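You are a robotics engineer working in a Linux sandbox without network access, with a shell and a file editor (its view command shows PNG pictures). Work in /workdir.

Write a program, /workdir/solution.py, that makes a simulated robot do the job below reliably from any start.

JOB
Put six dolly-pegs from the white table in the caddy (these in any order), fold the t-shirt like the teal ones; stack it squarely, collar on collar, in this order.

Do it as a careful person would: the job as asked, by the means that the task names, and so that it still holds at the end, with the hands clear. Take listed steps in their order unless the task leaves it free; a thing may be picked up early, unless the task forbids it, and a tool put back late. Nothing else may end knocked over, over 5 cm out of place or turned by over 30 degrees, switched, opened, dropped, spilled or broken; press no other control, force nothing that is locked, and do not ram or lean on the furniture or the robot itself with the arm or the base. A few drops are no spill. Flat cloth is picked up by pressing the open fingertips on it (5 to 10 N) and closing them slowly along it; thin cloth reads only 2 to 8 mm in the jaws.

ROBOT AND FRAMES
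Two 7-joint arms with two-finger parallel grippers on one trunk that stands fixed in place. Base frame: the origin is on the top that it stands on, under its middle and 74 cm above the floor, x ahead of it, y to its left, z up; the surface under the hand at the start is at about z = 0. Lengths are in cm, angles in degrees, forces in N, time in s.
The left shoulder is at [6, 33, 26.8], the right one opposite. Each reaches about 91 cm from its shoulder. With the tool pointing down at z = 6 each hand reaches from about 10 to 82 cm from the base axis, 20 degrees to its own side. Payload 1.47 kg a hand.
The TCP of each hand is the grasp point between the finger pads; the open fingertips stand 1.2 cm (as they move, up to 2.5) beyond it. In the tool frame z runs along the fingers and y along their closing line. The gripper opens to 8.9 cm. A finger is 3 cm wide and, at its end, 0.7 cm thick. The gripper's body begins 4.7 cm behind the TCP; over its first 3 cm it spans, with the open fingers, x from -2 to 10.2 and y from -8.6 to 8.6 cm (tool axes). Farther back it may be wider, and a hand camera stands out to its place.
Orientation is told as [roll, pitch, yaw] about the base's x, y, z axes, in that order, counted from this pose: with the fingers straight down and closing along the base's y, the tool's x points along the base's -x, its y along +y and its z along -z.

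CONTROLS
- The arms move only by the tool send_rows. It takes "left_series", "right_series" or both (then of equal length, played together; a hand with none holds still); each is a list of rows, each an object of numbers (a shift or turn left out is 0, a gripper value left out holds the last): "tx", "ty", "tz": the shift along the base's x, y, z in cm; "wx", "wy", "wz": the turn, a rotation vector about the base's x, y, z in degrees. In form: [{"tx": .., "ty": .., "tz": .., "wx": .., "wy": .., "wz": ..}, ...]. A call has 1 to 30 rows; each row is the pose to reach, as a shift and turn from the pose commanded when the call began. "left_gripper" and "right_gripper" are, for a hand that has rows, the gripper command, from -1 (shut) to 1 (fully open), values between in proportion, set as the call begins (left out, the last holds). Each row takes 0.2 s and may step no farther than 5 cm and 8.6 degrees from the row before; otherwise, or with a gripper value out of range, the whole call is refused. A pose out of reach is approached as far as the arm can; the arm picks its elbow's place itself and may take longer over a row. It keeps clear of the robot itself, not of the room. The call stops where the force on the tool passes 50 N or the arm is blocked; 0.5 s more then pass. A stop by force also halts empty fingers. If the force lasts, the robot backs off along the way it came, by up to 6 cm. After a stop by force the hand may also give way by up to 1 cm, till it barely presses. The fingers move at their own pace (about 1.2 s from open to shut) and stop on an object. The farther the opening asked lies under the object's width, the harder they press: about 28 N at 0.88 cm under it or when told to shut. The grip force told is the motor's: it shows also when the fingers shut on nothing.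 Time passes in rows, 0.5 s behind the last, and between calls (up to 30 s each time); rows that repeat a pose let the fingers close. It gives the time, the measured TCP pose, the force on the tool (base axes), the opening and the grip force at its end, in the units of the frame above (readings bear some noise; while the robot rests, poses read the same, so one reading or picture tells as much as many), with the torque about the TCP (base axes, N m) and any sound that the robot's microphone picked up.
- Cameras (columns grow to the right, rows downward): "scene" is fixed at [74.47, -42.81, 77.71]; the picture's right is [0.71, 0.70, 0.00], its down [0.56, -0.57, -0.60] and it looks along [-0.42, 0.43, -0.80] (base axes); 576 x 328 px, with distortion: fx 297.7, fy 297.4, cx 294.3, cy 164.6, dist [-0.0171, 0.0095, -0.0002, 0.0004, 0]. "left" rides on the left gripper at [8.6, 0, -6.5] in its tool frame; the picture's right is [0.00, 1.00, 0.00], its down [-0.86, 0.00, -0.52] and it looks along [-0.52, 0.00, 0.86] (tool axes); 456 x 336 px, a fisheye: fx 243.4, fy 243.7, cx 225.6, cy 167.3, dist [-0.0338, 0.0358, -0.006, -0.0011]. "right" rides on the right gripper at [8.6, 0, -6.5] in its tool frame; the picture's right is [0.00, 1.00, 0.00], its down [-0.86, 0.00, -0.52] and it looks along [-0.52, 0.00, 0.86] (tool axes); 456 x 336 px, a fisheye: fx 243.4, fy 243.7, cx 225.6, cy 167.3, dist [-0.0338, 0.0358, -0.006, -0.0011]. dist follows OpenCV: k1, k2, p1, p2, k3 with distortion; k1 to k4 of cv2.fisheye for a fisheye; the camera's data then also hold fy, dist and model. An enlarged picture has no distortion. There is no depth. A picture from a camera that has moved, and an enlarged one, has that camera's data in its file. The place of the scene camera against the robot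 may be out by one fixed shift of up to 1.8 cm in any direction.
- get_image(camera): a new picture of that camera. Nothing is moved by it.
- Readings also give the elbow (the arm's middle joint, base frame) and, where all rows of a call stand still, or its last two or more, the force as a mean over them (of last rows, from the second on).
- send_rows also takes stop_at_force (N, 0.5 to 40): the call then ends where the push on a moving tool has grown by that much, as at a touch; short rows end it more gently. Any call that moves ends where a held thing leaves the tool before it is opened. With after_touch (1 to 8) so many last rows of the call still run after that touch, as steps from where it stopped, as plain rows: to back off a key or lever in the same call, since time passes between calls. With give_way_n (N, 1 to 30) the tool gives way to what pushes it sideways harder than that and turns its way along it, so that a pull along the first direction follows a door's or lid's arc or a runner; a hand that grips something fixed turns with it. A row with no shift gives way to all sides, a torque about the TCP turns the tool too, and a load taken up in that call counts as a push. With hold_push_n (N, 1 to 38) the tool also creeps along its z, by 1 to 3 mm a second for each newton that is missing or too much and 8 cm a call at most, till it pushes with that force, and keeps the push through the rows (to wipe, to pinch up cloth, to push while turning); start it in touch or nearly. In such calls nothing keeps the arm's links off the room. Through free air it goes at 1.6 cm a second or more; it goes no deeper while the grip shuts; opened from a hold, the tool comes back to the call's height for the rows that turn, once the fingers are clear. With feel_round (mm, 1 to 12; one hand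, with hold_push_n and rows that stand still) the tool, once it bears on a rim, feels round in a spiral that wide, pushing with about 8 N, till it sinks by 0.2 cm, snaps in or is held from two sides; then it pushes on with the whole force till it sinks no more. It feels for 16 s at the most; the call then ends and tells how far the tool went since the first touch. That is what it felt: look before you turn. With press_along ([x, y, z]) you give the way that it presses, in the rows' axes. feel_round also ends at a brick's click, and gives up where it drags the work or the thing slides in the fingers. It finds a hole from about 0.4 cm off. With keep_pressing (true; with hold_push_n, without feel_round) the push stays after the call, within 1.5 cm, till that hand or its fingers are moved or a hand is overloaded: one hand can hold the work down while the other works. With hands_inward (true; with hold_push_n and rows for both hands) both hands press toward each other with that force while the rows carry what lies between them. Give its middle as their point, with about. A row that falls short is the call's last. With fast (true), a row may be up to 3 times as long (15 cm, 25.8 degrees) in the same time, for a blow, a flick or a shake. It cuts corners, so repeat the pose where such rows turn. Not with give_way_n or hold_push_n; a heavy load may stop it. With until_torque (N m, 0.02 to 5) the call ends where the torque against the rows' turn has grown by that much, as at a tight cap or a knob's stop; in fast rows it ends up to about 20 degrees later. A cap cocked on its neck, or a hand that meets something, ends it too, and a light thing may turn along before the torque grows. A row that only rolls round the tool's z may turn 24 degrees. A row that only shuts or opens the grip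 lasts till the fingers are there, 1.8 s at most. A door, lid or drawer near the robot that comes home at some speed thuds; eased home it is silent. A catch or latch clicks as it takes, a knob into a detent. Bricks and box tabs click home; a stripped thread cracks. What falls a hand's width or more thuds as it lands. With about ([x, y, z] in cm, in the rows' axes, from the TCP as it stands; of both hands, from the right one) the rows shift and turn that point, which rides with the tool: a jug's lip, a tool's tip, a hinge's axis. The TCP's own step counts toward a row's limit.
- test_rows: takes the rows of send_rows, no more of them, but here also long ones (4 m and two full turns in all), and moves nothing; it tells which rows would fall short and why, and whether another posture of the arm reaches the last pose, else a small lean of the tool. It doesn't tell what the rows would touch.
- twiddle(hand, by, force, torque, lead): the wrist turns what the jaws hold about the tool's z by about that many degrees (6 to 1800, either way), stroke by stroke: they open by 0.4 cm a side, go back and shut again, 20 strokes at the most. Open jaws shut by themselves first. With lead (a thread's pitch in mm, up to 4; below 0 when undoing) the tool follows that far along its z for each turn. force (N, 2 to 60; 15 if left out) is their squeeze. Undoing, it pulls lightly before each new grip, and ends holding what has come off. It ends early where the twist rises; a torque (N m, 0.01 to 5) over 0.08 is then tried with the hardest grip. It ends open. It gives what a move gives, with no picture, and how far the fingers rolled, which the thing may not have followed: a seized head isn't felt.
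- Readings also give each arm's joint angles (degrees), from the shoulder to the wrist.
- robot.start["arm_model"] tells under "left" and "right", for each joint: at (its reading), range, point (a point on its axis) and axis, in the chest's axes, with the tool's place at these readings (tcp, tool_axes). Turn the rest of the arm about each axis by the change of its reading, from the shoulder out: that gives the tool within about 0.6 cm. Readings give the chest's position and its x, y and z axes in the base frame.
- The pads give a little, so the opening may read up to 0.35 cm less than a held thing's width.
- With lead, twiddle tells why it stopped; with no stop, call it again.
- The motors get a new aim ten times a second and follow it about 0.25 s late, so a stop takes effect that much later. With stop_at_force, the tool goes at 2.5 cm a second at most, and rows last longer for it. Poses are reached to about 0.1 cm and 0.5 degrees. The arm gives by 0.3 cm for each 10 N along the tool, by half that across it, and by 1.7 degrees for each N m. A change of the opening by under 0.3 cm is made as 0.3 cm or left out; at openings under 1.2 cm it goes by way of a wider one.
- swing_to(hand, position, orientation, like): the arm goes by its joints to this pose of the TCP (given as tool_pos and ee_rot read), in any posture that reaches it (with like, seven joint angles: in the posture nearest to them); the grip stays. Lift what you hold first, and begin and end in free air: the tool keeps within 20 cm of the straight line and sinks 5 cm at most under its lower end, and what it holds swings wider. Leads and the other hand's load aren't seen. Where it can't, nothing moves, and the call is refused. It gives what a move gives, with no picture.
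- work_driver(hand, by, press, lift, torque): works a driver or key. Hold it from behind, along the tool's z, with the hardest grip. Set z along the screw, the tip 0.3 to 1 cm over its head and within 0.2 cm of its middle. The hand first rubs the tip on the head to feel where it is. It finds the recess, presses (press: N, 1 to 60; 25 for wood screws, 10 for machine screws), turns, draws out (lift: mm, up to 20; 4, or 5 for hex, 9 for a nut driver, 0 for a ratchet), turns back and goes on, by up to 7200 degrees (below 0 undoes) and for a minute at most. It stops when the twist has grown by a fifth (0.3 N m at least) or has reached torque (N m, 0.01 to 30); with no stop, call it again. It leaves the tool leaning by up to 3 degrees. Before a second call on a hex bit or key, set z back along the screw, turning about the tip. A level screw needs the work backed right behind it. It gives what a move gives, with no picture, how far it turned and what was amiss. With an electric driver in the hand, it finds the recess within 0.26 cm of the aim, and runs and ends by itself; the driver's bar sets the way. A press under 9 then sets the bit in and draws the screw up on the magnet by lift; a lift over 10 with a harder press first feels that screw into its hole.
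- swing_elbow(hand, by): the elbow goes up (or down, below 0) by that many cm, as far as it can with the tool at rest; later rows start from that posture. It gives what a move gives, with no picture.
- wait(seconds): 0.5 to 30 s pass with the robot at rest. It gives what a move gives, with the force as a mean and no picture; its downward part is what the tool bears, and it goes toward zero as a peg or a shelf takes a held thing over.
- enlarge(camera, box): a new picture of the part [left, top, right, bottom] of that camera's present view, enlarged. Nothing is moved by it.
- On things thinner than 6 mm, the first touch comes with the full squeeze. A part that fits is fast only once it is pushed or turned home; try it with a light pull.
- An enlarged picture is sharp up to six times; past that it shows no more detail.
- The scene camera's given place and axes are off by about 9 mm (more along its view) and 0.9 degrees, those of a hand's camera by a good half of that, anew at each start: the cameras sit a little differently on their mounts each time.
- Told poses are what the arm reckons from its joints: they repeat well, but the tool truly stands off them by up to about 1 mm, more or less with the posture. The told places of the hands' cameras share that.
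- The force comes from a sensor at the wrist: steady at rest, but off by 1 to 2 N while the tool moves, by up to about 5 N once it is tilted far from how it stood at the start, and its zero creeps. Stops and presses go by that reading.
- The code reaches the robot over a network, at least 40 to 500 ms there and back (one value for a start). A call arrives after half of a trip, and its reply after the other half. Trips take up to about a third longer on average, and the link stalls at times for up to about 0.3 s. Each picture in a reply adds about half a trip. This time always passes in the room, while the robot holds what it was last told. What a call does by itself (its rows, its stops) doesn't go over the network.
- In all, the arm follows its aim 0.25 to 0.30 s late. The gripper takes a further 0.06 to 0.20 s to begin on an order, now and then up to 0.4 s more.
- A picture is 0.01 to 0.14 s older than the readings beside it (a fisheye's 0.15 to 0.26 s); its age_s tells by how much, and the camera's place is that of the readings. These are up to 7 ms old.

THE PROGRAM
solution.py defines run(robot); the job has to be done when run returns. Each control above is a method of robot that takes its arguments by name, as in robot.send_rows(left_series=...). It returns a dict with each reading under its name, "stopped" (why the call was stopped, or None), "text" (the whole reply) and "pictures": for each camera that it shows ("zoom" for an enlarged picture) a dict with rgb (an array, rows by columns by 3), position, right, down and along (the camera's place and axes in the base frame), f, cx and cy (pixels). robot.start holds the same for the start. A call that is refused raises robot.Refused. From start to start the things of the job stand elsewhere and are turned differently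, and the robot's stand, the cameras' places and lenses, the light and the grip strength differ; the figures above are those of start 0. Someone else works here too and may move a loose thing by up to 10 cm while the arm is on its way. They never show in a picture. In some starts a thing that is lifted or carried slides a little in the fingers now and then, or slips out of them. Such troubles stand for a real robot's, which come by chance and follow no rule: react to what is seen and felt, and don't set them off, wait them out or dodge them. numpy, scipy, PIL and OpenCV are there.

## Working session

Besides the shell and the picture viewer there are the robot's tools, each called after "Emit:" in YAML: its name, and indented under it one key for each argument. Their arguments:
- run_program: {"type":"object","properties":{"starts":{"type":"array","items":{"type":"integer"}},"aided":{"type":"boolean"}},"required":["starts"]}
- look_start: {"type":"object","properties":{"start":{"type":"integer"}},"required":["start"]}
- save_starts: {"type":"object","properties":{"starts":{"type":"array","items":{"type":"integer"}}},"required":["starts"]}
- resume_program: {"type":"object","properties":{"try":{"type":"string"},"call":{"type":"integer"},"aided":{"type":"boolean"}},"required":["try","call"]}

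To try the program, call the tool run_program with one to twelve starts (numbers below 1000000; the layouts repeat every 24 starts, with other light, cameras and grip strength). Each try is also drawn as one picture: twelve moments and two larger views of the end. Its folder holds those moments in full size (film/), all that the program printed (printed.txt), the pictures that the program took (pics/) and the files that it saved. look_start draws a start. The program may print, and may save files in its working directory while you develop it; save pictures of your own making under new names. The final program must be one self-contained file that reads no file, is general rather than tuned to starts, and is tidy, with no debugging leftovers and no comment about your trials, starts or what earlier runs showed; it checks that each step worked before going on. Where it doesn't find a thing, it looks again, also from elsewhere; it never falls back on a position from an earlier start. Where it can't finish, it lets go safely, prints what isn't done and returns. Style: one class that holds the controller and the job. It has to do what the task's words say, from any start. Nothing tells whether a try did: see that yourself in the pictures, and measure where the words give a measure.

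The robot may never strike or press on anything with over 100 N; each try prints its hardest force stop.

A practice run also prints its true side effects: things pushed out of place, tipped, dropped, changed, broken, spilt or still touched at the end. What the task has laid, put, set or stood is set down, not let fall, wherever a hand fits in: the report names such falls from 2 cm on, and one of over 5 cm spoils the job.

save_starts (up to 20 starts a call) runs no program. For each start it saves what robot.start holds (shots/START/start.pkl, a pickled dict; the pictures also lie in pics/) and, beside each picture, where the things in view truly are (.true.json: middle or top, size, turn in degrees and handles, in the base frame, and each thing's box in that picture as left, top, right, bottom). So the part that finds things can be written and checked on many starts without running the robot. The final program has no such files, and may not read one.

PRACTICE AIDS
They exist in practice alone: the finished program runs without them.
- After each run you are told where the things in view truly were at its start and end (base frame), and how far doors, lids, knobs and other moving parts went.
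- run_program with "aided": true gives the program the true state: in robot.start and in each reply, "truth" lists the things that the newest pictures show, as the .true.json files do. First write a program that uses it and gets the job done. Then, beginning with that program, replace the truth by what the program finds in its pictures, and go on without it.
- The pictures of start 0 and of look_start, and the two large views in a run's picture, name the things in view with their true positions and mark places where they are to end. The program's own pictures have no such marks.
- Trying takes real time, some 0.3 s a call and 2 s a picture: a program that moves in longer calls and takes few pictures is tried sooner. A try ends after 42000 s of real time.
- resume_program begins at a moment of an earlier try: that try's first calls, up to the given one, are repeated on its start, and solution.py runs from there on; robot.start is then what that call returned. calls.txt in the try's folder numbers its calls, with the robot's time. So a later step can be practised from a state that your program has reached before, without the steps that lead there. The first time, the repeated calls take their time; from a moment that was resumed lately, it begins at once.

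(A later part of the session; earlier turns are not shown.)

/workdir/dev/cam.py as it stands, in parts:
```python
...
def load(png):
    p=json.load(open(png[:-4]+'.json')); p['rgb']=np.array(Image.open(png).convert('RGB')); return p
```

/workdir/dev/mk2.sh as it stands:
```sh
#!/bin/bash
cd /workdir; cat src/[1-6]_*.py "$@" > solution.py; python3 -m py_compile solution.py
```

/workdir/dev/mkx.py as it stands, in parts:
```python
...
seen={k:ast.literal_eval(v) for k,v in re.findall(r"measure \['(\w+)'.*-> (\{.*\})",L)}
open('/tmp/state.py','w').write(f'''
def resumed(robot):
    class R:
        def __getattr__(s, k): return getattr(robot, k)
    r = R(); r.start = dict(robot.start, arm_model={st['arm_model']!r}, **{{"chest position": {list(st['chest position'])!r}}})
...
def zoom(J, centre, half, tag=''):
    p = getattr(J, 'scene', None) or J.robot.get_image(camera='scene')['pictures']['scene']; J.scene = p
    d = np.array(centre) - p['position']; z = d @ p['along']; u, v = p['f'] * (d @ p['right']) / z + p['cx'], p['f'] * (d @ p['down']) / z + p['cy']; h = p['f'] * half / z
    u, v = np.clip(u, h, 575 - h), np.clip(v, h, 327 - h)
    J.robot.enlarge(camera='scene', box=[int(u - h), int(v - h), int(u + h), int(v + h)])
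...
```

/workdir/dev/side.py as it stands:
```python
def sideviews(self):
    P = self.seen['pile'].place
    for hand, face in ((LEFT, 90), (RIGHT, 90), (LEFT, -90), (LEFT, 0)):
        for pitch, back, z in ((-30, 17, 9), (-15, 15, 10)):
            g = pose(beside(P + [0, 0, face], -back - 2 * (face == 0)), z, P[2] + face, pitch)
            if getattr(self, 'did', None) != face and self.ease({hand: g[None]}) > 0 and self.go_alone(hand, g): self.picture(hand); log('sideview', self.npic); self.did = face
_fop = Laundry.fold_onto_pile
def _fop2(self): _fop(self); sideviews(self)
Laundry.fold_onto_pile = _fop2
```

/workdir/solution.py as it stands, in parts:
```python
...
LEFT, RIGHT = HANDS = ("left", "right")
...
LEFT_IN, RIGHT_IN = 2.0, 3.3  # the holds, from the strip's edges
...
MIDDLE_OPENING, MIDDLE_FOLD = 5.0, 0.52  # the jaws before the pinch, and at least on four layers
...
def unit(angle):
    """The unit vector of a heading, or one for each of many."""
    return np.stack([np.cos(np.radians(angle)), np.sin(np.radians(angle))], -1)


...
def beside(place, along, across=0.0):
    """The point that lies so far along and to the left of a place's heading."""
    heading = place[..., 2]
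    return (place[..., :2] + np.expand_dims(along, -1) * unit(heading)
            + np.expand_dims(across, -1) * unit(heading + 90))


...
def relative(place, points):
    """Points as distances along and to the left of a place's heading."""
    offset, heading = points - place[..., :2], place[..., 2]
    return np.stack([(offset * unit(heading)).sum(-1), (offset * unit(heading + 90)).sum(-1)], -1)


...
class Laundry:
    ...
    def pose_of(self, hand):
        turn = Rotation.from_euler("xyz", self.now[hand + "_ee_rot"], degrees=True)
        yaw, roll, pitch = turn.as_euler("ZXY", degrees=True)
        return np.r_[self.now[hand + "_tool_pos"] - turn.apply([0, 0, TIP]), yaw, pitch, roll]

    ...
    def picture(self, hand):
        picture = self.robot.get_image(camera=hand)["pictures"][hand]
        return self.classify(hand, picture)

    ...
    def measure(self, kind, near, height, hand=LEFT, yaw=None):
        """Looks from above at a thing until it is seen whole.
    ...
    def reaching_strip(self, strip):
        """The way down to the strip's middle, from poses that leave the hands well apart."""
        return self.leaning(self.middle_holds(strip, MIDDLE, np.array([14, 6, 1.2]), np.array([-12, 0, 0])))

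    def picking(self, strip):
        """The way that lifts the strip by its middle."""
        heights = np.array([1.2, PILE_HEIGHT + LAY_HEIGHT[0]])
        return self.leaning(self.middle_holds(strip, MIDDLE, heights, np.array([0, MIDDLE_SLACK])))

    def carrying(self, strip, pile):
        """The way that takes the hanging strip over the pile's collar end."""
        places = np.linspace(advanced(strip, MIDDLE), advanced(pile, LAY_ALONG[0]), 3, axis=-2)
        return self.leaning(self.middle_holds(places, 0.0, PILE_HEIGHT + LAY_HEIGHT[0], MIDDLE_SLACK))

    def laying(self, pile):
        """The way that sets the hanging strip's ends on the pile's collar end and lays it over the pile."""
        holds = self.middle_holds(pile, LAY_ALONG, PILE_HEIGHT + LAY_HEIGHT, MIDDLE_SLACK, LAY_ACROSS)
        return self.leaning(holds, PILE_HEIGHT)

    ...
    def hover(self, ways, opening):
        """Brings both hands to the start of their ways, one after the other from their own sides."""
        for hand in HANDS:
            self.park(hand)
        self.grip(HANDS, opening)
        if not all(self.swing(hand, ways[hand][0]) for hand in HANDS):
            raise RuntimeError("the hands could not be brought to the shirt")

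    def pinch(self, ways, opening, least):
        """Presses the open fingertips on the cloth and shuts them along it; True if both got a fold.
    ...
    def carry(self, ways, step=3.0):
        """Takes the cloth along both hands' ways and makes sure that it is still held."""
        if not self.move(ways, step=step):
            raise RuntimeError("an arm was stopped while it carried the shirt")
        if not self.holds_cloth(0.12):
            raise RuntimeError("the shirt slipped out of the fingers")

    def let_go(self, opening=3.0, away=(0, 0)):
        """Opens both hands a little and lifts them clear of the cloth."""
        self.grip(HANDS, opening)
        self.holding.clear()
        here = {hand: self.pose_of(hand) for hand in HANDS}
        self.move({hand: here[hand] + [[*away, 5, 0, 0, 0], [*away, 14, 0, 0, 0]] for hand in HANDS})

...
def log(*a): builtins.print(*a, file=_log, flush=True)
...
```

```bash
cd /workdir && ls dev; ls runs | wc -l; cat dev/sizes.py | head -30; ls dev/*.py | xargs grep -l "robot.start\|resume" 
```

```text
base.py
base2.py
cad.py
cam.py
e1.py
e13.py
e2.py
e3.py
e4.py
e5.py
e6.py
e7.py
ed.py
grips.sh
kin.py
lay.py
log.py
m1.py
mk.sh
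mk2.sh
mkx.py
neat.py
ov.py
pick.py
sheet.py
side.py
sizes.py
src_021
sv.py
t3.py
t4.py
t5.py
var.py
why.py
x1.py
138
import re,ast,glob,sys,numpy as np
np.set_printoptions(precision=1,suppress=True)
u=lambda a:np.array([np.cos(np.radians(a)),np.sin(np.radians(a))])
for f in sorted(glob.glob(f'/workdir/runs/{sys.argv[1]}_start*/log.txt')):
    ev=[(m[1],ast.literal_eval(m[2])) for l in open(f) if (m:=re.match(r"measure \['(\w+)'.*-> (\{.*\})",l))]
    S=[e[1] for e in ev if e[0]=='strip']; K=[i for i,e in enumerate(ev) if e[0]=='stack']; o=[f.split('/')[-2]]
    if S: o+=['strip',S[0]['size'],S[0]['waist']]
    if K:
        k=ev[K[0]][1]; P=np.array([x for x in ev[:K[0]] if x[0]=='pile'][-1][1]['place']); d=np.array(k['place'])-P
        o+=['stack',k['size'],'off',np.array([d[:2]@u(P[2]),d[:2]@u(P[2]+90),d[2]]),'end',ev[K[-1]][1]['size']]
    print(*o)
dev/base.py
dev/base2.py
dev/e1.py
dev/e3.py
dev/e4.py
dev/e5.py
dev/e6.py
dev/e7.py
dev/mkx.py
dev/var.py
dev/x1.py
```

```bash
cd /workdir && cat dev/mkx.py dev/var.py dev/x1.py dev/pick.py dev/ed.py; ls runs | awk -F_ '{print $1}' | uniq -c | tail -15
```

```text
# mkx.py run_start body.py : builds a resume program with the state before op 2
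import sys,re,ast,pickle,glob,subprocess
d='/workdir/runs/'+sys.argv[1]; L=open(d+'/log.txt').read(); s=int(sys.argv[1].split('start')[1])%24
L=L[:L.index('\nfetch_pile')]; st=pickle.load(open(f'/workdir/shots/{s}/start.pkl','rb'))
mounts=[ast.literal_eval(m) for m in re.findall(r'fit_mount  -> (\[.*?\])',L)]
seen={k:ast.literal_eval(v) for k,v in re.findall(r"measure \['(\w+)'.*-> (\{.*\})",L)}
open('/tmp/state.py','w').write(f'''
def resumed(robot):
    class R:
        def __getattr__(s, k): return getattr(robot, k)
    r = R(); r.start = dict(robot.start, arm_model={st['arm_model']!r}, **{{"chest position": {list(st['chest position'])!r}}})
    J = Laundry(r); J.mount = dict(zip(HANDS, np.array({mounts!r})))
    J.seen = {{k: SimpleNamespace(**{{a: np.array(b) for a, b in v.items()}}) for k, v in {seen!r}.items()}}
    for k, v in J.seen.items():
        if hasattr(v, 'place'): v.outline = spread(v.place, v.size + 1)
    log("measure ['pile'] ->", {seen['pile']!r})
    return J
def zoom(J, centre, half, tag=''):
    p = getattr(J, 'scene', None) or J.robot.get_image(camera='scene')['pictures']['scene']; J.scene = p
    d = np.array(centre) - p['position']; z = d @ p['along']; u, v = p['f'] * (d @ p['right']) / z + p['cx'], p['f'] * (d @ p['down']) / z + p['cy']; h = p['f'] * half / z
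    u, v = np.clip(u, h, 575 - h), np.clip(v, h, 327 - h)
    J.robot.enlarge(camera='scene', box=[int(u - h), int(v - h), int(u + h), int(v + h)])
''')
subprocess.run(['bash','/workdir/dev/mk2.sh','dev/log.py','/tmp/state.py',*sys.argv[2:]])
_KEYS = {0: [45.97, 5.41], 1: [46.2, -2.58], 2: [45.23, 9.5], 3: [45.88, 5.79], 4: [45.86, 6.17], 5: [45.8, 6.58], 6: [38.99, 3.98], 7: [45.68, 7.28], 8: [38.53, 6.58], 9: [46.1, 3.78], 10: [45.79, 6.73], 11: [49.15, 1.13], 12: [46.06, 4.26], 13: [51.79, 2.43], 14: [46.19, 2.71], 15: [50.56, 6.54], 16: [53.78, 2.99], 17: [49.72, -0.87], 18: [54.22, 1.76], 19: [46.26, 1.84], 20: [45.4, 9.07], 21: [46.19, -2.78], 22: [45.87, 5.81], 23: [46.28, -0.8]}
def zoom(J, centre, half):
    p = J.robot.start['pictures']['scene']
    d = np.array(centre) - p['position']; z = d @ p['along']; u, v = p['f'] * (d @ p['right']) / z + p['cx'], p['f'] * (d @ p['down']) / z + p['cy']; h = min(p['f'] * half / z, 150)
    u, v = np.clip(u, h, 575 - h), np.clip(v, h * .6, 327 - h * .6)
    J.robot.enlarge(camera='scene', box=[int(u - h), int(v - h * .6), int(u + h), int(v + h * .6)]); J.npic += 1; log('  pic zoom', J.npic); log('zoomview', J.npic)
_lay = Laundry.laying
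_carry2 = Laundry.carry
def _c2(self, ways, *a, **k):
    if 'strip' in self.seen and ways[LEFT][0, 2] > 20 and ways[LEFT][-1, 2] < 10:
        c = (ways[LEFT][0, :3] + ways[RIGHT][0, :3]) / 2; zoom(self, [c[0], c[1], 15], 24)
    _carry2(self, ways, *a, **k)
Laundry.carry = _c2
def _work(self):
    layout = min(_KEYS, key=lambda k: np.linalg.norm(np.subtract(_KEYS[k], self.robot.start['left_tool_pos'][:2])))
    v = VARIANTS.get(layout, {}); globals().update(v); log('variant', layout, v)
    self.survey(); self.measure("caddy", self.search("caddy", RIGHT).centre, 34, RIGHT); self.table_marks += [p.centre for p in self.pegs] + [np.array([55., -25])]
    self.attempt("folding", self.fold_sides, self.fetch_pile, self.fold_onto_pile)
Laundry.work = _work
def run(robot):
    J = resumed(robot); strip, pile = J.seen['strip'].place, J.seen['pile'].place
    ways = J.reaching_strip(strip); J.hover(ways, MIDDLE_OPENING); J.pinch(ways, MIDDLE_OPENING, .45)
    def parts(ways, cuts):
        for a, b in zip([0] + cuts, cuts):
            J.carry({h: ways[h][a:b] for h in HANDS}); c = (J.pose_of(LEFT)[:3] + J.pose_of(RIGHT)[:3]) / 2
            zoom(J, [c[0], c[1], 13], 19)
    parts(J.picking(strip), [2, 3, 4]); parts(J.carrying(strip, pile), [4, 7]); J.picture(RIGHT)
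    parts(J.laying(pile), [4, 5, 6, 7]); J.let_go(away=unit(pile[2])); zoom(J, [*pile[:2], 5], 17)
    J.measure('stack', pile, 44); sideviews(J)
import sys,glob,os
from PIL import Image, ImageDraw
# pick.py cols width run:cam:idx[,idx..] ...
if os.path.exists('/tmp/o.png'): os.remove('/tmp/o.png')
cols=int(sys.argv[1]); w=int(sys.argv[2]); ims=[]
for a in sys.argv[3:]:
    r,c,ii=a.split(':'); d='/workdir/runs/'+r
    if not os.path.isdir(d): d=sorted(glob.glob(d+'*'))[0]
    fs=sorted(glob.glob(f'{d}/pics/*_{c}.png'))
    for i in ii.split(','):
        f=fs[int(i)]; im=Image.open(f).convert('RGB'); k=min(w/im.width,w*.75/im.height); im=im.resize((int(im.width*k),int(im.height*k)),Image.LANCZOS)
        ImageDraw.Draw(im).text((3,3),r+' '+os.path.basename(f),fill=(255,255,0)); ims.append(im)
h=max(i.height for i in ims); W=Image.new('RGB',(w*cols,h*((len(ims)+cols-1)//cols)))
for k,i in enumerate(ims): W.paste(i,(w*(k%cols),h*(k//cols)))
W.save('/tmp/o.png')
def sub(f,a,b,c=1):
    f='/workdir/src/'+f; s=open(f).read(); assert a in s,(f,a); open(f,'w').write(s.replace(a,b,c))
def between(f,a,b,new):
    f='/workdir/src/'+f; s=open(f).read(); i=s.index(a); j=s.index(b,i) if b else len(s); open(f,'w').write(s[:i]+new+s[j:])
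      8 008
     12 009
     12 010
     12 011
      1 012
      6 013
      1 014
     12 015
      1 016
     12 017
     12 018
     12 019
      1 020
     12 021
     12 022
```

```bash
cd /workdir && cp -r src dev/src_022 && cat > dev/x2.py <<'E'
def run(robot):
    J = resumed(robot); strip, pile = J.seen['strip'].place, J.seen['pile'].place
    J.parked.add(RIGHT)
    ways = J.reaching_strip(strip); J.hover(ways, MIDDLE_OPENING); J.picture(LEFT); J.pinch(ways, MIDDLE_OPENING, .45)
    zoom(J, [*strip[:2], 3], 15)
    def parts(ways, cuts):
        for a, b in zip([0] + cuts, cuts):
            J.carry({h: ways[h][a:b] for h in HANDS}); c = (J.pose_of(LEFT)[:3] + J.pose_of(RIGHT)[:3]) / 2
            zoom(J, [c[0], c[1], 13], 19)
    parts(J.picking(strip), [2, 3, 4]); parts(J.carrying(strip, pile), [7]); J.picture(RIGHT); J.picture(LEFT)
    parts(J.laying(pile), [4, 5, 6, 7]); J.let_go(away=unit(pile[2])); zoom(J, [*pile[:2], 5], 17)
    J.measure('stack', pile, 44); sideviews(J)
E
python3 dev/mkx.py 022_start64 dev/side.py dev/x2.py && tail -5 solution.py
```

```text
            J.carry({h: ways[h][a:b] for h in HANDS}); c = (J.pose_of(LEFT)[:3] + J.pose_of(RIGHT)[:3]) / 2
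            zoom(J, [c[0], c[1], 13], 19)
    parts(J.picking(strip), [2, 3, 4]); parts(J.carrying(strip, pile), [7]); J.picture(RIGHT); J.picture(LEFT)
    parts(J.laying(pile), [4, 5, 6, 7]); J.let_go(away=unit(pile[2])); zoom(J, [*pile[:2], 5], 17)
    J.measure('stack', pile, 44); sideviews(J)
```

Emit:
resume_program:
  try: "022_start64"
  call: 225

```text
start 64: the program ran to its end; ended at 515 s after 42 calls; force stops 0; side effects: tee pile was pushed out of place; picture: runs/023_start64/film.png
truly, at the start (base frame, cm): dolly-peg middle [56.9, -24.2, 0.8], turned 98.0 degrees; caddy top [23.0, -33.0, 0.4], turned 109.0 degrees; dolly-peg middle [20.4, -16.8, 0.8], turned -105.0 degrees; dolly-peg middle [53.0, -35.4, 0.8], turned -29.0 degrees; dolly-peg middle [41.6, -23.9, 0.8], turned -161.0 degrees; dolly-peg middle [68.4, -10.6, 0.8], turned -127.0 degrees; dolly-peg middle [68.7, -27.3, 0.8], turned 36.0 degrees; small orange t-shirt middle [39.7, 18.6, 0.2], its own corners (two of the hem, then the upper outer ends) [[63.2, 2.5, 0.2], [62.5, 35.7, 0.2], [27.7, 43.5, 0.3], [28.8, -6.9, 0.3]], the middle of its top edge [19.4, 18.1, 0.2], 100% lying open; caddy middle [23.0, -33.0, 2.5], turned 109.0 degrees
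truly, at the end (base frame, cm): dolly-peg middle [23.3, -33.1, 1.2], turned -71.0 degrees; caddy top [23.0, -33.0, 0.4], turned 109.0 degrees; dolly-peg middle [21.8, -30.2, 1.2], turned -73.0 degrees; dolly-peg middle [24.2, -36.0, 1.2], turned 110.0 degrees; dolly-peg middle [23.1, -33.1, 2.8], turned -131.0 degrees; dolly-peg middle [25.0, -30.7, 2.8], turned 50.0 degrees; dolly-peg middle [21.0, -35.5, 2.8], turned -130.0 degrees; small orange t-shirt middle [47.1, 35.1, 5.4], its own corners (two of the hem, then the upper outer ends) [[38.2, 30.5, 5.1], [37.7, 37.0, 5.0], [42.2, 30.9, 5.1], [41.0, 40.1, 5.9]], the middle of its top edge [35.6, 34.5, 4.3], 28% lying open; folded teal t-shirt middle [46.1, 35.3, 3.1], turned 93.0 degrees; folded teal t-shirt middle [45.1, 35.2, 1.0], turned 93.0 degrees; caddy middle [23.0, -33.0, 2.5], turned 109.0 degrees
```

```bash
cd /workdir && ls runs/023_start64/pics | grep png | tail -22; python3 dev/pick.py 5 380 023_start64:zoom:0,1,2,3,4,5,6,7,8,9 023_start64:right:-1 023_start64:left:-5,-4,-3,-2
```

```text
268_left.png
273_left.png
280_scene.png
281_zoom.png
283_zoom.png
285_zoom.png
287_zoom.png
289_zoom.png
290_right.png
291_left.png
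293_zoom.png
295_zoom.png
297_zoom.png
299_zoom.png
302_zoom.png
307_left.png
309_left.png
312_left.png
```

View /tmp/o.png

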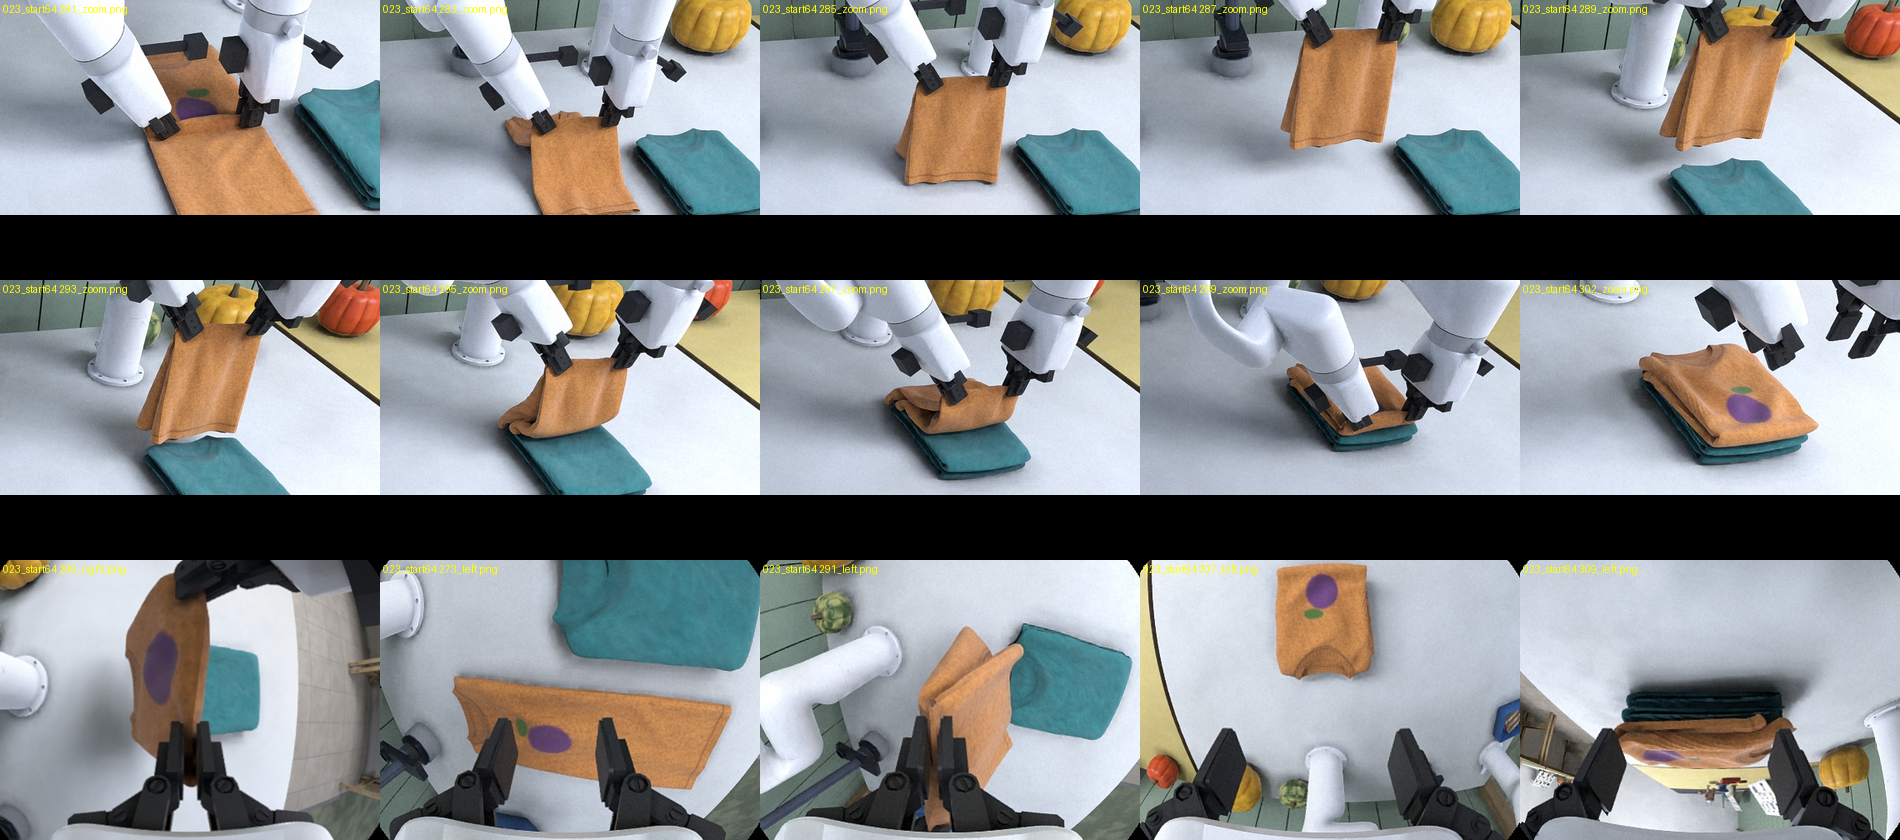

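```bash
cd /workdir && grep "send\|carry" runs/023_start64/log.txt | cut -c1-230 | head -12; cat > dev/x2.py <<'E'
def run(robot):
    J = resumed(robot); strip, pile = J.seen['strip'].place, J.seen['pile'].place
    J.parked.add(RIGHT)
    ways = J.reaching_strip(strip); J.hover(ways, MIDDLE_OPENING); J.picture(LEFT); J.pinch(ways, MIDDLE_OPENING, .45)
    def parts(ways, cuts):
        for a, b in zip([0] + cuts, cuts):
            J.carry({h: ways[h][a:b] for h in HANDS}); c = (J.pose_of(LEFT)[:3] + J.pose_of(RIGHT)[:3]) / 2
            zoom(J, [c[0], c[1], 13], 19)
    J.scene = SCENE
    parts(J.picking(strip), [4]); parts(J.carrying(strip, pile), [7]); J.picture(RIGHT); J.picture(LEFT)
    parts(J.laying(pile), [7]); J.let_go(away=unit(pile[2])); zoom(J, [*pile[:2], 5], 17)
    J.measure('stack', pile, 44); sideviews(J)
E
cat >> dev/mkx.py <<'E'
import json
j=json.load(open(d+'/pics/000_scene.json'))
open('/workdir/solution.py','a').write(f"\nSCENE = { {k: j[k] for k in ('position','along','right','down','f','cx','cy')} !r}\n")
E
cat runs/022_start64/pics/000_scene.json; python3 dev/mkx.py 022_start64 dev/side.py dev/x2.py && tail -3 solution.py
```

```text
  send 1 5.0 {} [ 631 t=456] l [  35.2   57.4   28.  -139.9    0.     0. ] F[-0.3, -0.2, 0.8] w5.0 g0.1 | r [ 35.2 -57.4  28.  139.8  -0.2   0. ] F[0.1, -0.3, -0.2] w4.97 g0.1
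  send 10 None {} [ 641 t=466] l [ 39.3  18.4   1.1 -87.2  -0.3  -0.2] F[-0.5, 0.1, 0.7] w5.0 g0.0 | r [ 39.9   6.8   1.9 -87.2  33.1   0.5] F[0.3, 0.0, 0.0] w4.97 g0.1
  send 3 5.0 {'hold_push_n': 8, 'press_along': [0, 0, -1]} [ 653 t=467] l [ 39.3  18.4   0.5 -87.1  -0.4   0. ] F[-0.3, -0.2, 1.8] w5.0 g0.3 | r [ 40.    6.8   1.1 -87.1  33.1   0.5] F[-0.4, -0.3, 3.3] w4.97 g0.6
  send 3 5.0 {'hold_push_n': 8, 'press_along': [0, 0, -1]} [ 667 t=469] l [ 39.4  18.4   0.2 -87.1  -0.4   0. ] F[-1.7, 0.7, 7.6] w5.04 g1.1 | r [ 40.    6.9   1.  -87.3  32.9   0.1] F[-0.9, -1.8, 8.0] w5.0 g0.6
  send 2 0 {'hold_push_n': 8, 'press_along': [0, 0, -1]} [ 752 t=474] l [ 39.5  18.4   0.5 -87.1  -0.5   0.1] F[0.3, 0.6, 7.3] w0.68 g23.7 | r [ 40.1   7.    1.2 -87.1  33.2   0.5] F[0.3, 0.6, 7.7] w0.79 g11.1
  send 3 None {} [ 772 t=476] l [ 39.3  18.4   0.9 -87.2  -0.4  -0.2] F[0.2, -0.3, 1.6] w0.65 g23.1 | r [ 39.9   6.8   1.4 -87.2  32.8   0.3] F[0.2, 0.3, 0.1] w0.79 g11.5
  send 4 None {} [ 803 t=478] l [ 39.3  18.3   9.9 -87.3   0.3  -6.9] F[-0.1, -0.1, 0.4] w0.59 g22.7 | r [ 40.    6.9  10.5 -87.3  32.9   2.2] F[0.4, 0.0, -0.1] w0.79 g11.5
carry lq[15, -6, 8, 141, 4, 51, 112] rq[39, 7, 6, 133, 57, 26, -99] w [0.59, 0.79] off [0.1, 0.1]
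  send 3 None {} [ 822 t=480] l [ 39.4  18.2  18.4 -87.3   0.1  -8.3] F[-0.3, -0.1, 0.5] w0.59 g22.3 | r [ 39.8   7.   19.  -87.3  33.1   3.4] F[-0.2, 0.0, -0.2] w0.79 g11.0
carry lq[14, -12, 7, 132, 5, 68, 112] rq[38, -3, 5, 132, 44, 34, -84] w [0.59, 0.79] off [0.1, 0.1]
  send 3 None {} [ 849 t=483] l [ 39.3  18.1  26.9 -87.4  -0.4  -8.7] F[-0.2, -0.1, 0.5] w0.59 g22.2 | r [ 39.8   7.2  27.7 -87.2  33.    2.7] F[0.1, -0.1, -0.3] w0.79 g11.4
carry lq[14, -15, 7, 120, 6, 83, 112] rq[36, -8, 5, 124, 35, 46, -73] w [0.59, 0.79] off [0.1, 0.1]
{"position": [108.14, -18.38, 63.06], "right": [0.1496, 0.9887, 0.0], "down": [0.6287, -0.0951, -0.7718], "along": [-0.7631, 0.1155, -0.6358], "f": 334.8, "cx": 294.3, "cy": 164.6, "fy": 334.5, "dist": [-0.0171, 0.0095, -0.0002, 0.0004, 0], "model": "radial", "age_s": 0.07}    J.measure('stack', pile, 44); sideviews(J)

SCENE = {'position': [108.14, -18.38, 63.06], 'along': [-0.7631, 0.1155, -0.6358], 'right': [0.1496, 0.9887, 0.0], 'down': [0.6287, -0.0951, -0.7718], 'f': 334.8, 'cx': 294.3, 'cy': 164.6}
```

```bash
cd /workdir && cat > dev/flap.py <<'E'
def flaps(J, tag, cam=True):
    t = J.robot.get_image(camera='scene').get('truth') if cam else J.now.get('truth')
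    if cam: J.npic = getattr(J, 'npic', 0) + 1; log('  pic scene', J.npic)
    s = [x for x in t or [] if 'orange' in str(x.get('name', x))]
    if not s: return log('flaps', tag, 'unseen')
    if not hasattr(J, 'told'): J.told = 1; log('TRUTH', s[0])
    key = [k for k in s[0] if 'corner' in k][0]; C = np.array(s[0][key])
    L, R = J.pose_of(LEFT), J.pose_of(RIGHT); fr = np.r_[(L[:2] + R[:2]) / 2, L[3] + 90]; fr[:2] = beside(fr, 0., -(RIGHT_IN - LEFT_IN) / 2)
    log('flaps', tag, 'z', round(L[2], 1), np.c_[relative(fr, C[:, :2]), C[:, 2]].round(1).tolist())
E
cat > dev/x2.py <<'E'
def run(robot):
    J = resumed(robot); strip, pile = J.seen['strip'].place, J.seen['pile'].place
    J.parked.add(RIGHT)
    ways = J.reaching_strip(strip); J.hover(ways, MIDDLE_OPENING); J.pinch(ways, MIDDLE_OPENING, .45)
    flaps(J, 'pinched')
    def parts(ways, cuts):
        for a, b in zip([0] + cuts, cuts):
            J.carry({h: ways[h][a:b] for h in HANDS}); c = (J.pose_of(LEFT)[:3] + J.pose_of(RIGHT)[:3]) / 2
            flaps(J, 'x'); zoom(J, [c[0], c[1], 13], 19)
    J.scene = SCENE
    parts(J.picking(strip), [4]); parts(J.carrying(strip, pile), [7])
    parts(J.laying(pile), [7]); J.let_go(away=unit(pile[2])); zoom(J, [*pile[:2], 5], 17)
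E
python3 dev/mkx.py 022_start64 dev/flap.py dev/x2.py && tail -3 solution.py
```

```text
    parts(J.laying(pile), [7]); J.let_go(away=unit(pile[2])); zoom(J, [*pile[:2], 5], 17)

SCENE = {'position': [108.14, -18.38, 63.06], 'along': [-0.7631, 0.1155, -0.6358], 'right': [0.1496, 0.9887, 0.0], 'down': [0.6287, -0.0951, -0.7718], 'f': 334.8, 'cx': 294.3, 'cy': 164.6}
```

Emit:
resume_program:
  try: "022_start64"
  call: 225
  aided: true

```text
start 64: the program ran to its end; ended at 491 s after 22 calls; force stops 0; side effects: tee pile was pushed out of place; picture: runs/024_start64/film.png
truly, at the start (base frame, cm): dolly-peg middle [56.9, -24.2, 0.8], turned 98.0 degrees; caddy top [23.0, -33.0, 0.4], turned 109.0 degrees; dolly-peg middle [20.4, -16.8, 0.8], turned -105.0 degrees; dolly-peg middle [53.0, -35.4, 0.8], turned -29.0 degrees; dolly-peg middle [41.6, -23.9, 0.8], turned -161.0 degrees; dolly-peg middle [68.4, -10.6, 0.8], turned -127.0 degrees; dolly-peg middle [68.7, -27.3, 0.8], turned 36.0 degrees; small orange t-shirt middle [39.7, 18.6, 0.2], its own corners (two of the hem, then the upper outer ends) [[63.2, 2.5, 0.2], [62.5, 35.7, 0.2], [27.7, 43.5, 0.3], [28.8, -6.9, 0.3]], the middle of its top edge [19.4, 18.1, 0.2], 100% lying open; caddy middle [23.0, -33.0, 2.5], turned 109.0 degrees
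truly, at the end (base frame, cm): caddy top [23.0, -33.0, 0.4], turned 109.0 degrees; dolly-peg middle [23.1, -33.1, 2.8], turned -131.0 degrees; dolly-peg middle [25.0, -30.7, 2.8], turned 50.0 degrees; dolly-peg middle [21.0, -35.5, 2.8], turned -130.0 degrees; small orange t-shirt middle [47.1, 35.0, 5.4], its own corners (two of the hem, then the upper outer ends) [[38.6, 30.7, 5.3], [38.2, 36.3, 5.7], [42.3, 31.3, 5.1], [40.7, 39.6, 6.4]], the middle of its top edge [35.6, 34.4, 4.3], 28% lying open; folded teal t-shirt middle [46.1, 35.3, 3.1], turned 93.0 degrees; folded teal t-shirt middle [45.1, 35.2, 1.0], turned 93.0 degrees
```

```bash
cd /workdir; d=$(ls -d runs/* | tail -1); echo $d; grep "flaps\|TRUTH\|carry\|Error" $d/log.txt | cut -c1-400
```

```text
runs/024_start64
TRUTH {'name': 'small orange t-shirt', 'centre': [37.8, 11.8, 0.8], 'corners': [[58.0, 3.8, 0.9], [57.7, 21.3, 0.3], [19.9, 19.5, 0.5], [20.7, 2.9, 1.2]], 'top_z': 3.2, 'own_corners': [[58.3, 10.7, 0.2], [58.0, 14.2, 0.2], [30.0, 8.4, 0.1], [28.2, 18.4, 0.7]], 'lies_open': 0.45, 'neck': [19.7, 10.7, 0.2]}
flaps pinched z 0.9 [[18.0, -9.0, 0.9], [18.5, 8.5, 0.3], [-19.3, 8.6, 0.5], [-19.3, -8.1, 1.2]]
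carry lq[14, -15, 7, 120, 5, 83, 112] rq[36, -9, 5, 124, 34, 46, -73] w [0.59, 0.72] off [0.1, 0.1]
flaps x z 27.0 [[4.3, -8.6, 9.5], [4.4, 7.5, 8.9], [-4.4, 8.9, 7.8], [-3.7, -8.9, 7.9]]
carry lq[0, -17, -10, 122, -5, 98, 85] rq[51, 15, 15, 102, 2, 27, -36] w [0.59, 0.72] off [0.1, 0.1]
flaps x z 26.9 [[4.9, -8.5, 9.6], [3.8, 7.6, 8.6], [-4.5, 9.4, 8.0], [-2.8, -8.5, 7.6]]
carry lq[0, 17, -10, 121, 5, 43, 80] rq[36, 66, 22, 52, 7, 41, -58] w [0.59, 0.72] off [0.1, 0.2]
flaps x z 6.1 [[0.5, -7.8, 5.0], [0.2, 8.3, 5.8], [-19.2, 9.4, 4.8], [-18.3, -9.6, 4.8]]
```

```bash
cd /workdir && python3 - <<'E'
s=open('dev/flap.py').read()
s=s[:s.index("    if not hasattr(J, 'told')")]+'''    L, R = J.pose_of(LEFT), J.pose_of(RIGHT); fr = np.r_[(L[:2] + R[:2]) / 2, L[3] + 90]; fr[:2] = beside(fr, 0., -(RIGHT_IN - LEFT_IN) / 2)
    rel = lambda C: np.c_[relative(fr, np.array(C)[:, :2]), np.array(C)[:, 2]].round(1).tolist()
    log('flaps', tag, 'z', round(L[2], 1), 'own', rel(s[0]['own_corners']), 'out', rel(s[0]['corners']))
'''
open('dev/flap.py','w').write(s)
s=open('dev/x2.py').read()
s=s.replace("parts(J.picking(strip), [4])","parts(J.picking(strip), [3, 4])").replace("parts(J.laying(pile), [7])","parts(J.laying(pile), [4,5,6,7])").replace("flaps(J, 'x'); zoom(J, [c[0], c[1], 13], 19)","flaps(J, 'x')")
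open('dev/x2.py','w').write(s)
E
python3 dev/mkx.py 022_start64 dev/flap.py dev/x2.py && tail -3 solution.py
```

```text
    parts(J.laying(pile), [4,5,6,7]); J.let_go(away=unit(pile[2])); zoom(J, [*pile[:2], 5], 17)

SCENE = {'position': [108.14, -18.38, 63.06], 'along': [-0.7631, 0.1155, -0.6358], 'right': [0.1496, 0.9887, 0.0], 'down': [0.6287, -0.0951, -0.7718], 'f': 334.8, 'cx': 294.3, 'cy': 164.6}
```

Emit:
resume_program:
  try: "022_start64"
  call: 225
  aided: true

```text
start 64: the program ran to its end; ended at 496 s after 27 calls; force stops 0; side effects: tee pile was pushed out of place; picture: runs/025_start64/film.png
truly, at the start (base frame, cm): dolly-peg middle [56.9, -24.2, 0.8], turned 98.0 degrees; caddy top [23.0, -33.0, 0.4], turned 109.0 degrees; dolly-peg middle [20.4, -16.8, 0.8], turned -105.0 degrees; dolly-peg middle [53.0, -35.4, 0.8], turned -29.0 degrees; dolly-peg middle [41.6, -23.9, 0.8], turned -161.0 degrees; dolly-peg middle [68.4, -10.6, 0.8], turned -127.0 degrees; dolly-peg middle [68.7, -27.3, 0.8], turned 36.0 degrees; small orange t-shirt middle [39.7, 18.6, 0.2], its own corners (two of the hem, then the upper outer ends) [[63.2, 2.5, 0.2], [62.5, 35.7, 0.2], [27.7, 43.5, 0.3], [28.8, -6.9, 0.3]], the middle of its top edge [19.4, 18.1, 0.2], 100% lying open; caddy middle [23.0, -33.0, 2.5], turned 109.0 degrees
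truly, at the end (base frame, cm): caddy top [23.0, -33.0, 0.4], turned 109.0 degrees; dolly-peg middle [23.1, -33.1, 2.8], turned -131.0 degrees; dolly-peg middle [25.0, -30.7, 2.8], turned 50.0 degrees; dolly-peg middle [21.0, -35.5, 2.8], turned -130.0 degrees; small orange t-shirt middle [47.0, 35.1, 5.4], its own corners (two of the hem, then the upper outer ends) [[38.2, 30.2, 5.0], [37.4, 37.3, 5.1], [42.1, 31.5, 5.1], [40.7, 39.7, 5.8]], the middle of its top edge [35.5, 34.5, 4.3], 28% lying open; folded teal t-shirt middle [46.1, 35.3, 3.1], turned 93.0 degrees; folded teal t-shirt middle [45.1, 35.2, 1.0], turned 93.0 degrees
```

```bash
cd /workdir; d=$(ls -d runs/* | tail -1); echo $d; grep "flaps\|TRUTH\|Error" $d/log.txt | cut -c1-400; grep carry $d/log.txt | head -1
```

```text
runs/025_start64
flaps pinched z 0.9 own [[18.6, -2.1, 0.2], [18.5, 1.5, 0.2], [-9.8, -3.1, 0.1], [-11.1, 7.1, 0.7]] out [[18.0, -8.9, 0.9], [18.5, 8.6, 0.5], [-19.4, 8.5, 0.5], [-19.4, -8.1, 1.2]]
flaps x z 18.4 own [[3.0, -3.7, 0.1], [3.0, 2.0, 0.2], [0.5, -3.0, 3.9], [-2.7, 5.6, 4.7]] out [[5.0, 8.2, 0.5], [-7.2, 7.9, 0.2], [-6.8, -8.0, 0.4], [4.3, -8.8, 0.9]]
flaps x z 27.0 own [[2.4, -3.6, 8.2], [1.3, 2.9, 7.8], [0.6, -2.7, 12.3], [-1.8, 5.4, 12.9]] out [[4.4, -8.8, 9.6], [4.6, 8.0, 9.0], [-4.2, 9.1, 7.9], [-3.9, -8.5, 9.1]]
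flaps x z 27.0 own [[2.4, -3.8, 8.2], [0.8, 2.7, 7.7], [0.7, -2.7, 12.3], [-1.7, 5.2, 12.7]] out [[5.1, -8.7, 9.8], [3.6, 7.9, 8.7], [-5.0, 9.2, 8.1], [-3.0, -8.5, 8.9]]
flaps x z 24.0 own [[2.2, -3.9, 5.2], [0.9, 2.7, 4.7], [0.6, -2.8, 9.3], [-1.6, 5.2, 9.7]] out [[5.1, -8.8, 6.8], [3.9, 7.9, 5.7], [-4.9, 9.2, 5.1], [-3.0, -8.4, 5.9]]
flaps x z 18.0 own [[-4.8, -4.3, 4.4], [-5.4, 2.7, 4.4], [-1.8, -3.1, 4.7], [-5.7, 4.6, 5.8]] out [[3.5, -8.7, 8.7], [2.4, 8.5, 11.3], [-8.2, 9.1, 1.7], [-6.8, -8.8, 1.2]]
flaps x z 12.0 own [[-11.7, -4.3, 4.5], [-12.0, 2.9, 4.6], [-8.8, -2.9, 4.7], [-11.3, 5.2, 5.7]] out [[1.7, -8.5, 8.0], [1.4, 7.7, 7.6], [-14.7, 9.9, 2.5], [-13.3, -8.9, 1.5]]
flaps x z 6.0 own [[-17.4, -4.2, 5.1], [-17.8, 3.0, 5.1], [-13.5, -3.2, 5.1], [-14.4, 5.1, 5.9]] out [[0.4, -8.0, 5.1], [0.1, 8.4, 5.8], [-19.2, 9.5, 4.9], [-18.5, -9.5, 4.8]]
carry lq[14, -12, 8, 132, 5, 68, 112] rq[39, -3, 4, 131, 43, 35, -83] w [0.59, 0.76] off [0.0, 0.1]
```

```bash
cd /workdir && ls runs/022_start64/film runs/022_start54/film; tail -2 runs/022_start64/calls.txt; grep -n "carry\|pinch" -B1 runs/022_start54/log.txt | tail -14 | cut -c1-220
```

```text
runs/022_start54/film:
00_0s.png
01_24s.png
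02_51s.png
03_87s.png
04_111s.png
05_145s.png
06_181s.png
07_227s.png
08_282s.png
09_388s.png
10_480s.png
11_565s.png

runs/022_start64/film:
00_0s.png
01_26s.png
02_49s.png
03_76s.png
04_103s.png
05_134s.png
06_177s.png
07_223s.png
08_278s.png
09_345s.png
10_438s.png
11_526s.png
258 524.9 s get_image
259 526.3 s swing_to
296:carry lq[15, 18, 2, 70, 2, 91, 15] rq[67, 6, 6, 87, 0, 84, 74] w [0.4, 0.36] off [0.1, 0.1]
--
299-  send 5 None {} [ 888 t=441] l [ 59.5  13.1   1.1 178.8   0.2   0.2] F[-0.7, 0.4, -0.1] w0.4 g28.1 | r [ 21.1  13.9   1.  178.6   0.3   0. ] F[0.9, -0.1, -0.8] w0.32 g27.6
300:carry lq[20, 34, 1, 104, 0, 42, 19] rq[71, 22, 2, 124, -2, 34, 75] w [0.4, 0.32] off [0.1, 0.1]
--
337-  send 3 None {} [1342 t=506] l [ 40.6  27.4   0.7 -91.1   0.1   0.1] F[0.5, -0.3, 0.1] w0.65 g10.1 | r [ 40.3  15.6   1.4 -91.2  33.1   0. ] F[0.6, 1.0, 1.2] w0.65 g21.1
338:pinch  -> True 
339-  send 10 None {} [1411 t=510] l [ 40.5  27.3  27.  -90.6   0.1 -11.7] F[0.6, 0.5, -0.8] w0.61 g9.0 | r [ 40.4  15.9  27.6 -90.8  32.8   9.7] F[0.1, 0.2, -0.9] w0.61 g21.3
340:carry lq[1, -14, 6, 119, 3, 87, 96] rq[54, 0, -2, 118, 24, 32, -57] w [0.61, 0.61] off [0.1, 0.1]
341-  send 13 None {} [1488 t=514] l [ 24.1  56.1  27.  -98.3   0.  -11.3] F[0.5, 0.2, -0.9] w0.61 g9.5 | r [ 22.5  44.7  27.7 -98.   33.1   2.3] F[0.2, 0.0, -0.8] w0.61 g21.3
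342:carry lq[-16, -33, -22, 133, -19, 88, 51] rq[78, 41, 0, 61, 0, 45, -5] w [0.61, 0.61] off [0.1, 0.1]
--
344-  send 16 None {} [1647 t=520] l [ 45.5  53.    6.  -98.2  -0.2   0.3] F[0.2, -0.2, -0.1] w0.47 g27.8 | r [ 43.8  41.6   6.7 -98.3  33.3   1.2] F[0.0, 0.5, 0.1] w0.61 g21.2
345:carry lq[-5, 8, -22, 134, 6, 39, 51] rq[56, 66, 10, 51, 5, 32, -28] w [0.47, 0.61] off [0.1, 0.1]
```

View /workdir/runs/022_start64/film.png

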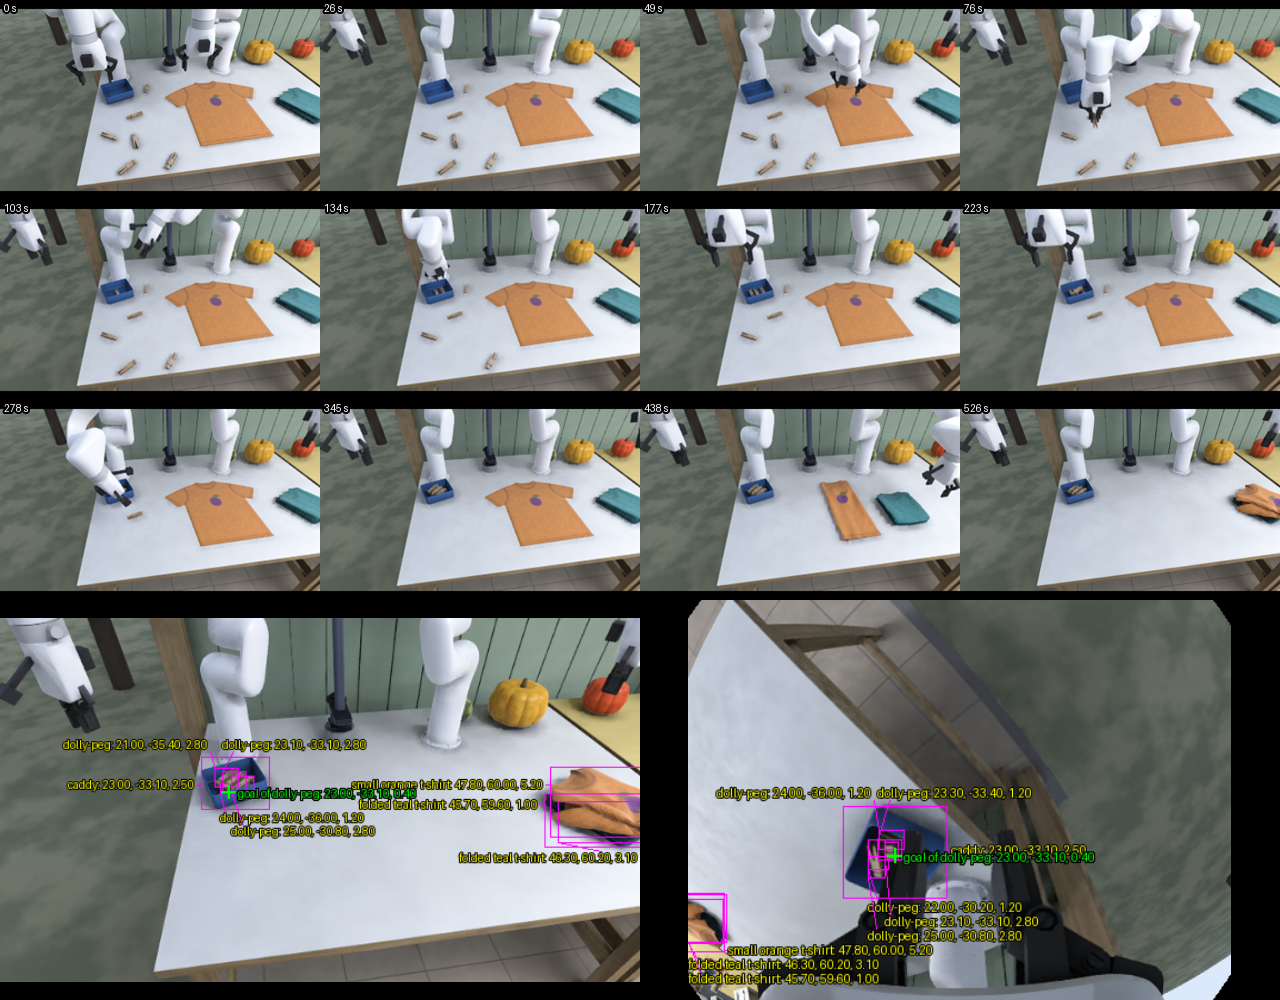

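```bash
cd /workdir && cat > dev/x3.py <<'E'
def run(robot):
    J = resumed(robot); strip, pile = J.seen['strip'].place, J.seen['pile'].place; J.holding.update(HANDS)
    J.scene = SCENE
    flaps(J, 'pinched'); zoom(J, [*J.pose_of(RIGHT)[:2], 2], 9)
    def parts(ways, cuts):
        for a, b in zip([0] + cuts, cuts):
            J.carry({h: ways[h][a:b] for h in HANDS}); c = (J.pose_of(LEFT)[:3] + J.pose_of(RIGHT)[:3]) / 2
            flaps(J, 'x'); zoom(J, [c[0], c[1], 13], 19)
    parts(J.picking(strip), [4]); parts(J.carrying(strip, pile), [7])
    parts(J.laying(pile), [4, 5, 7]); J.let_go(away=unit(pile[2])); zoom(J, [*pile[:2], 5], 17)
E
python3 dev/mkx.py 022_start64 dev/flap.py dev/x3.py && tail -3 solution.py
```

```text
    parts(J.laying(pile), [4, 5, 7]); J.let_go(away=unit(pile[2])); zoom(J, [*pile[:2], 5], 17)

SCENE = {'position': [108.14, -18.38, 63.06], 'along': [-0.7631, 0.1155, -0.6358], 'right': [0.1496, 0.9887, 0.0], 'down': [0.6287, -0.0951, -0.7718], 'f': 334.8, 'cx': 294.3, 'cy': 164.6}
```

Emit:
resume_program:
  try: "022_start64"
  call: 236
  aided: true

```text
start 64: the program ran to its end; ended at 495 s after 20 calls; force stops 0; side effects: tee pile was pushed out of place; picture: runs/026_start64/film.png
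truly, at the start (base frame, cm): dolly-peg middle [56.9, -24.2, 0.8], turned 98.0 degrees; caddy top [23.0, -33.0, 0.4], turned 109.0 degrees; dolly-peg middle [20.4, -16.8, 0.8], turned -105.0 degrees; dolly-peg middle [53.0, -35.4, 0.8], turned -29.0 degrees; dolly-peg middle [41.6, -23.9, 0.8], turned -161.0 degrees; dolly-peg middle [68.4, -10.6, 0.8], turned -127.0 degrees; dolly-peg middle [68.7, -27.3, 0.8], turned 36.0 degrees; small orange t-shirt middle [39.7, 18.6, 0.2], its own corners (two of the hem, then the upper outer ends) [[63.2, 2.5, 0.2], [62.5, 35.7, 0.2], [27.7, 43.5, 0.3], [28.8, -6.9, 0.3]], the middle of its top edge [19.4, 18.1, 0.2], 100% lying open; caddy middle [23.0, -33.0, 2.5], turned 109.0 degrees
truly, at the end (base frame, cm): caddy top [23.0, -33.0, 0.4], turned 109.0 degrees; dolly-peg middle [23.1, -33.1, 2.8], turned -131.0 degrees; dolly-peg middle [25.0, -30.7, 2.8], turned 50.0 degrees; dolly-peg middle [21.0, -35.5, 2.8], turned -130.0 degrees; small orange t-shirt middle [47.1, 35.0, 5.4], its own corners (two of the hem, then the upper outer ends) [[38.9, 30.7, 5.2], [38.0, 36.7, 5.6], [41.9, 31.4, 5.1], [40.9, 39.7, 6.0]], the middle of its top edge [35.5, 34.4, 4.3], 28% lying open; folded teal t-shirt middle [46.1, 35.3, 3.1], turned 93.0 degrees; folded teal t-shirt middle [45.1, 35.2, 1.0], turned 93.0 degrees
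```

```bash
cd /workdir; d=$(ls -d runs/* | tail -1); echo $d; grep "flaps\|TRUTH\|Error" $d/log.txt | cut -c1-400; grep carry $d/log.txt | head -1;  python3 dev/pick.py 3 520 $(basename $d):zoom:-6,-5,-4,-3,-2,-1
```

```text
runs/026_start64
flaps pinched z 0.9 own [[18.6, -2.4, 0.2], [18.5, 1.1, 0.2], [-9.9, -3.0, 0.1], [-11.0, 7.1, 0.7]] out [[17.9, -9.2, 0.9], [18.7, 8.2, 0.5], [-19.3, 8.6, 0.5], [-19.5, -8.0, 1.2]]
flaps x z 27.1 own [[1.7, -3.7, 8.0], [0.9, 2.5, 8.0], [0.2, -3.0, 12.3], [-1.3, 5.3, 12.9]] out [[4.8, -8.4, 9.5], [4.1, 7.8, 8.9], [-4.2, 9.0, 7.9], [-3.1, -8.6, 9.0]]
flaps x z 27.0 own [[1.5, -4.0, 7.9], [0.9, 2.3, 7.7], [0.2, -3.2, 12.2], [-1.2, 5.2, 12.6]] out [[5.3, -8.2, 9.7], [3.6, 7.8, 8.6], [-4.5, 9.3, 8.0], [-2.7, -8.4, 8.8]]
flaps x z 23.9 own [[1.5, -4.0, 4.9], [0.8, 2.3, 4.8], [0.1, -3.2, 9.2], [-1.2, 5.1, 9.5]] out [[5.3, -8.2, 6.6], [3.7, 7.7, 5.6], [-4.5, 9.3, 5.0], [-2.7, -8.5, 5.8]]
flaps x z 18.0 own [[-5.1, -3.9, 4.9], [-5.2, 2.3, 4.5], [-2.1, -3.1, 5.3], [-6.5, 4.2, 5.9]] out [[3.4, -8.5, 9.7], [2.7, 8.3, 10.2], [-8.1, 9.1, 2.9], [-7.4, -8.6, 0.8]]
flaps x z 6.0 own [[-16.9, -3.8, 5.3], [-17.3, 2.3, 5.7], [-13.7, -3.2, 5.1], [-14.2, 5.1, 6.1]] out [[0.5, -8.1, 6.0], [0.1, 8.4, 5.8], [-19.3, 9.4, 5.0], [-18.4, -9.6, 4.7]]
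carry lq[14, -16, 7, 121, 5, 82, 112] rq[36, -9, 5, 124, 35, 46, -73] w [0.65, 0.72] off [0.1, 0.0]
```

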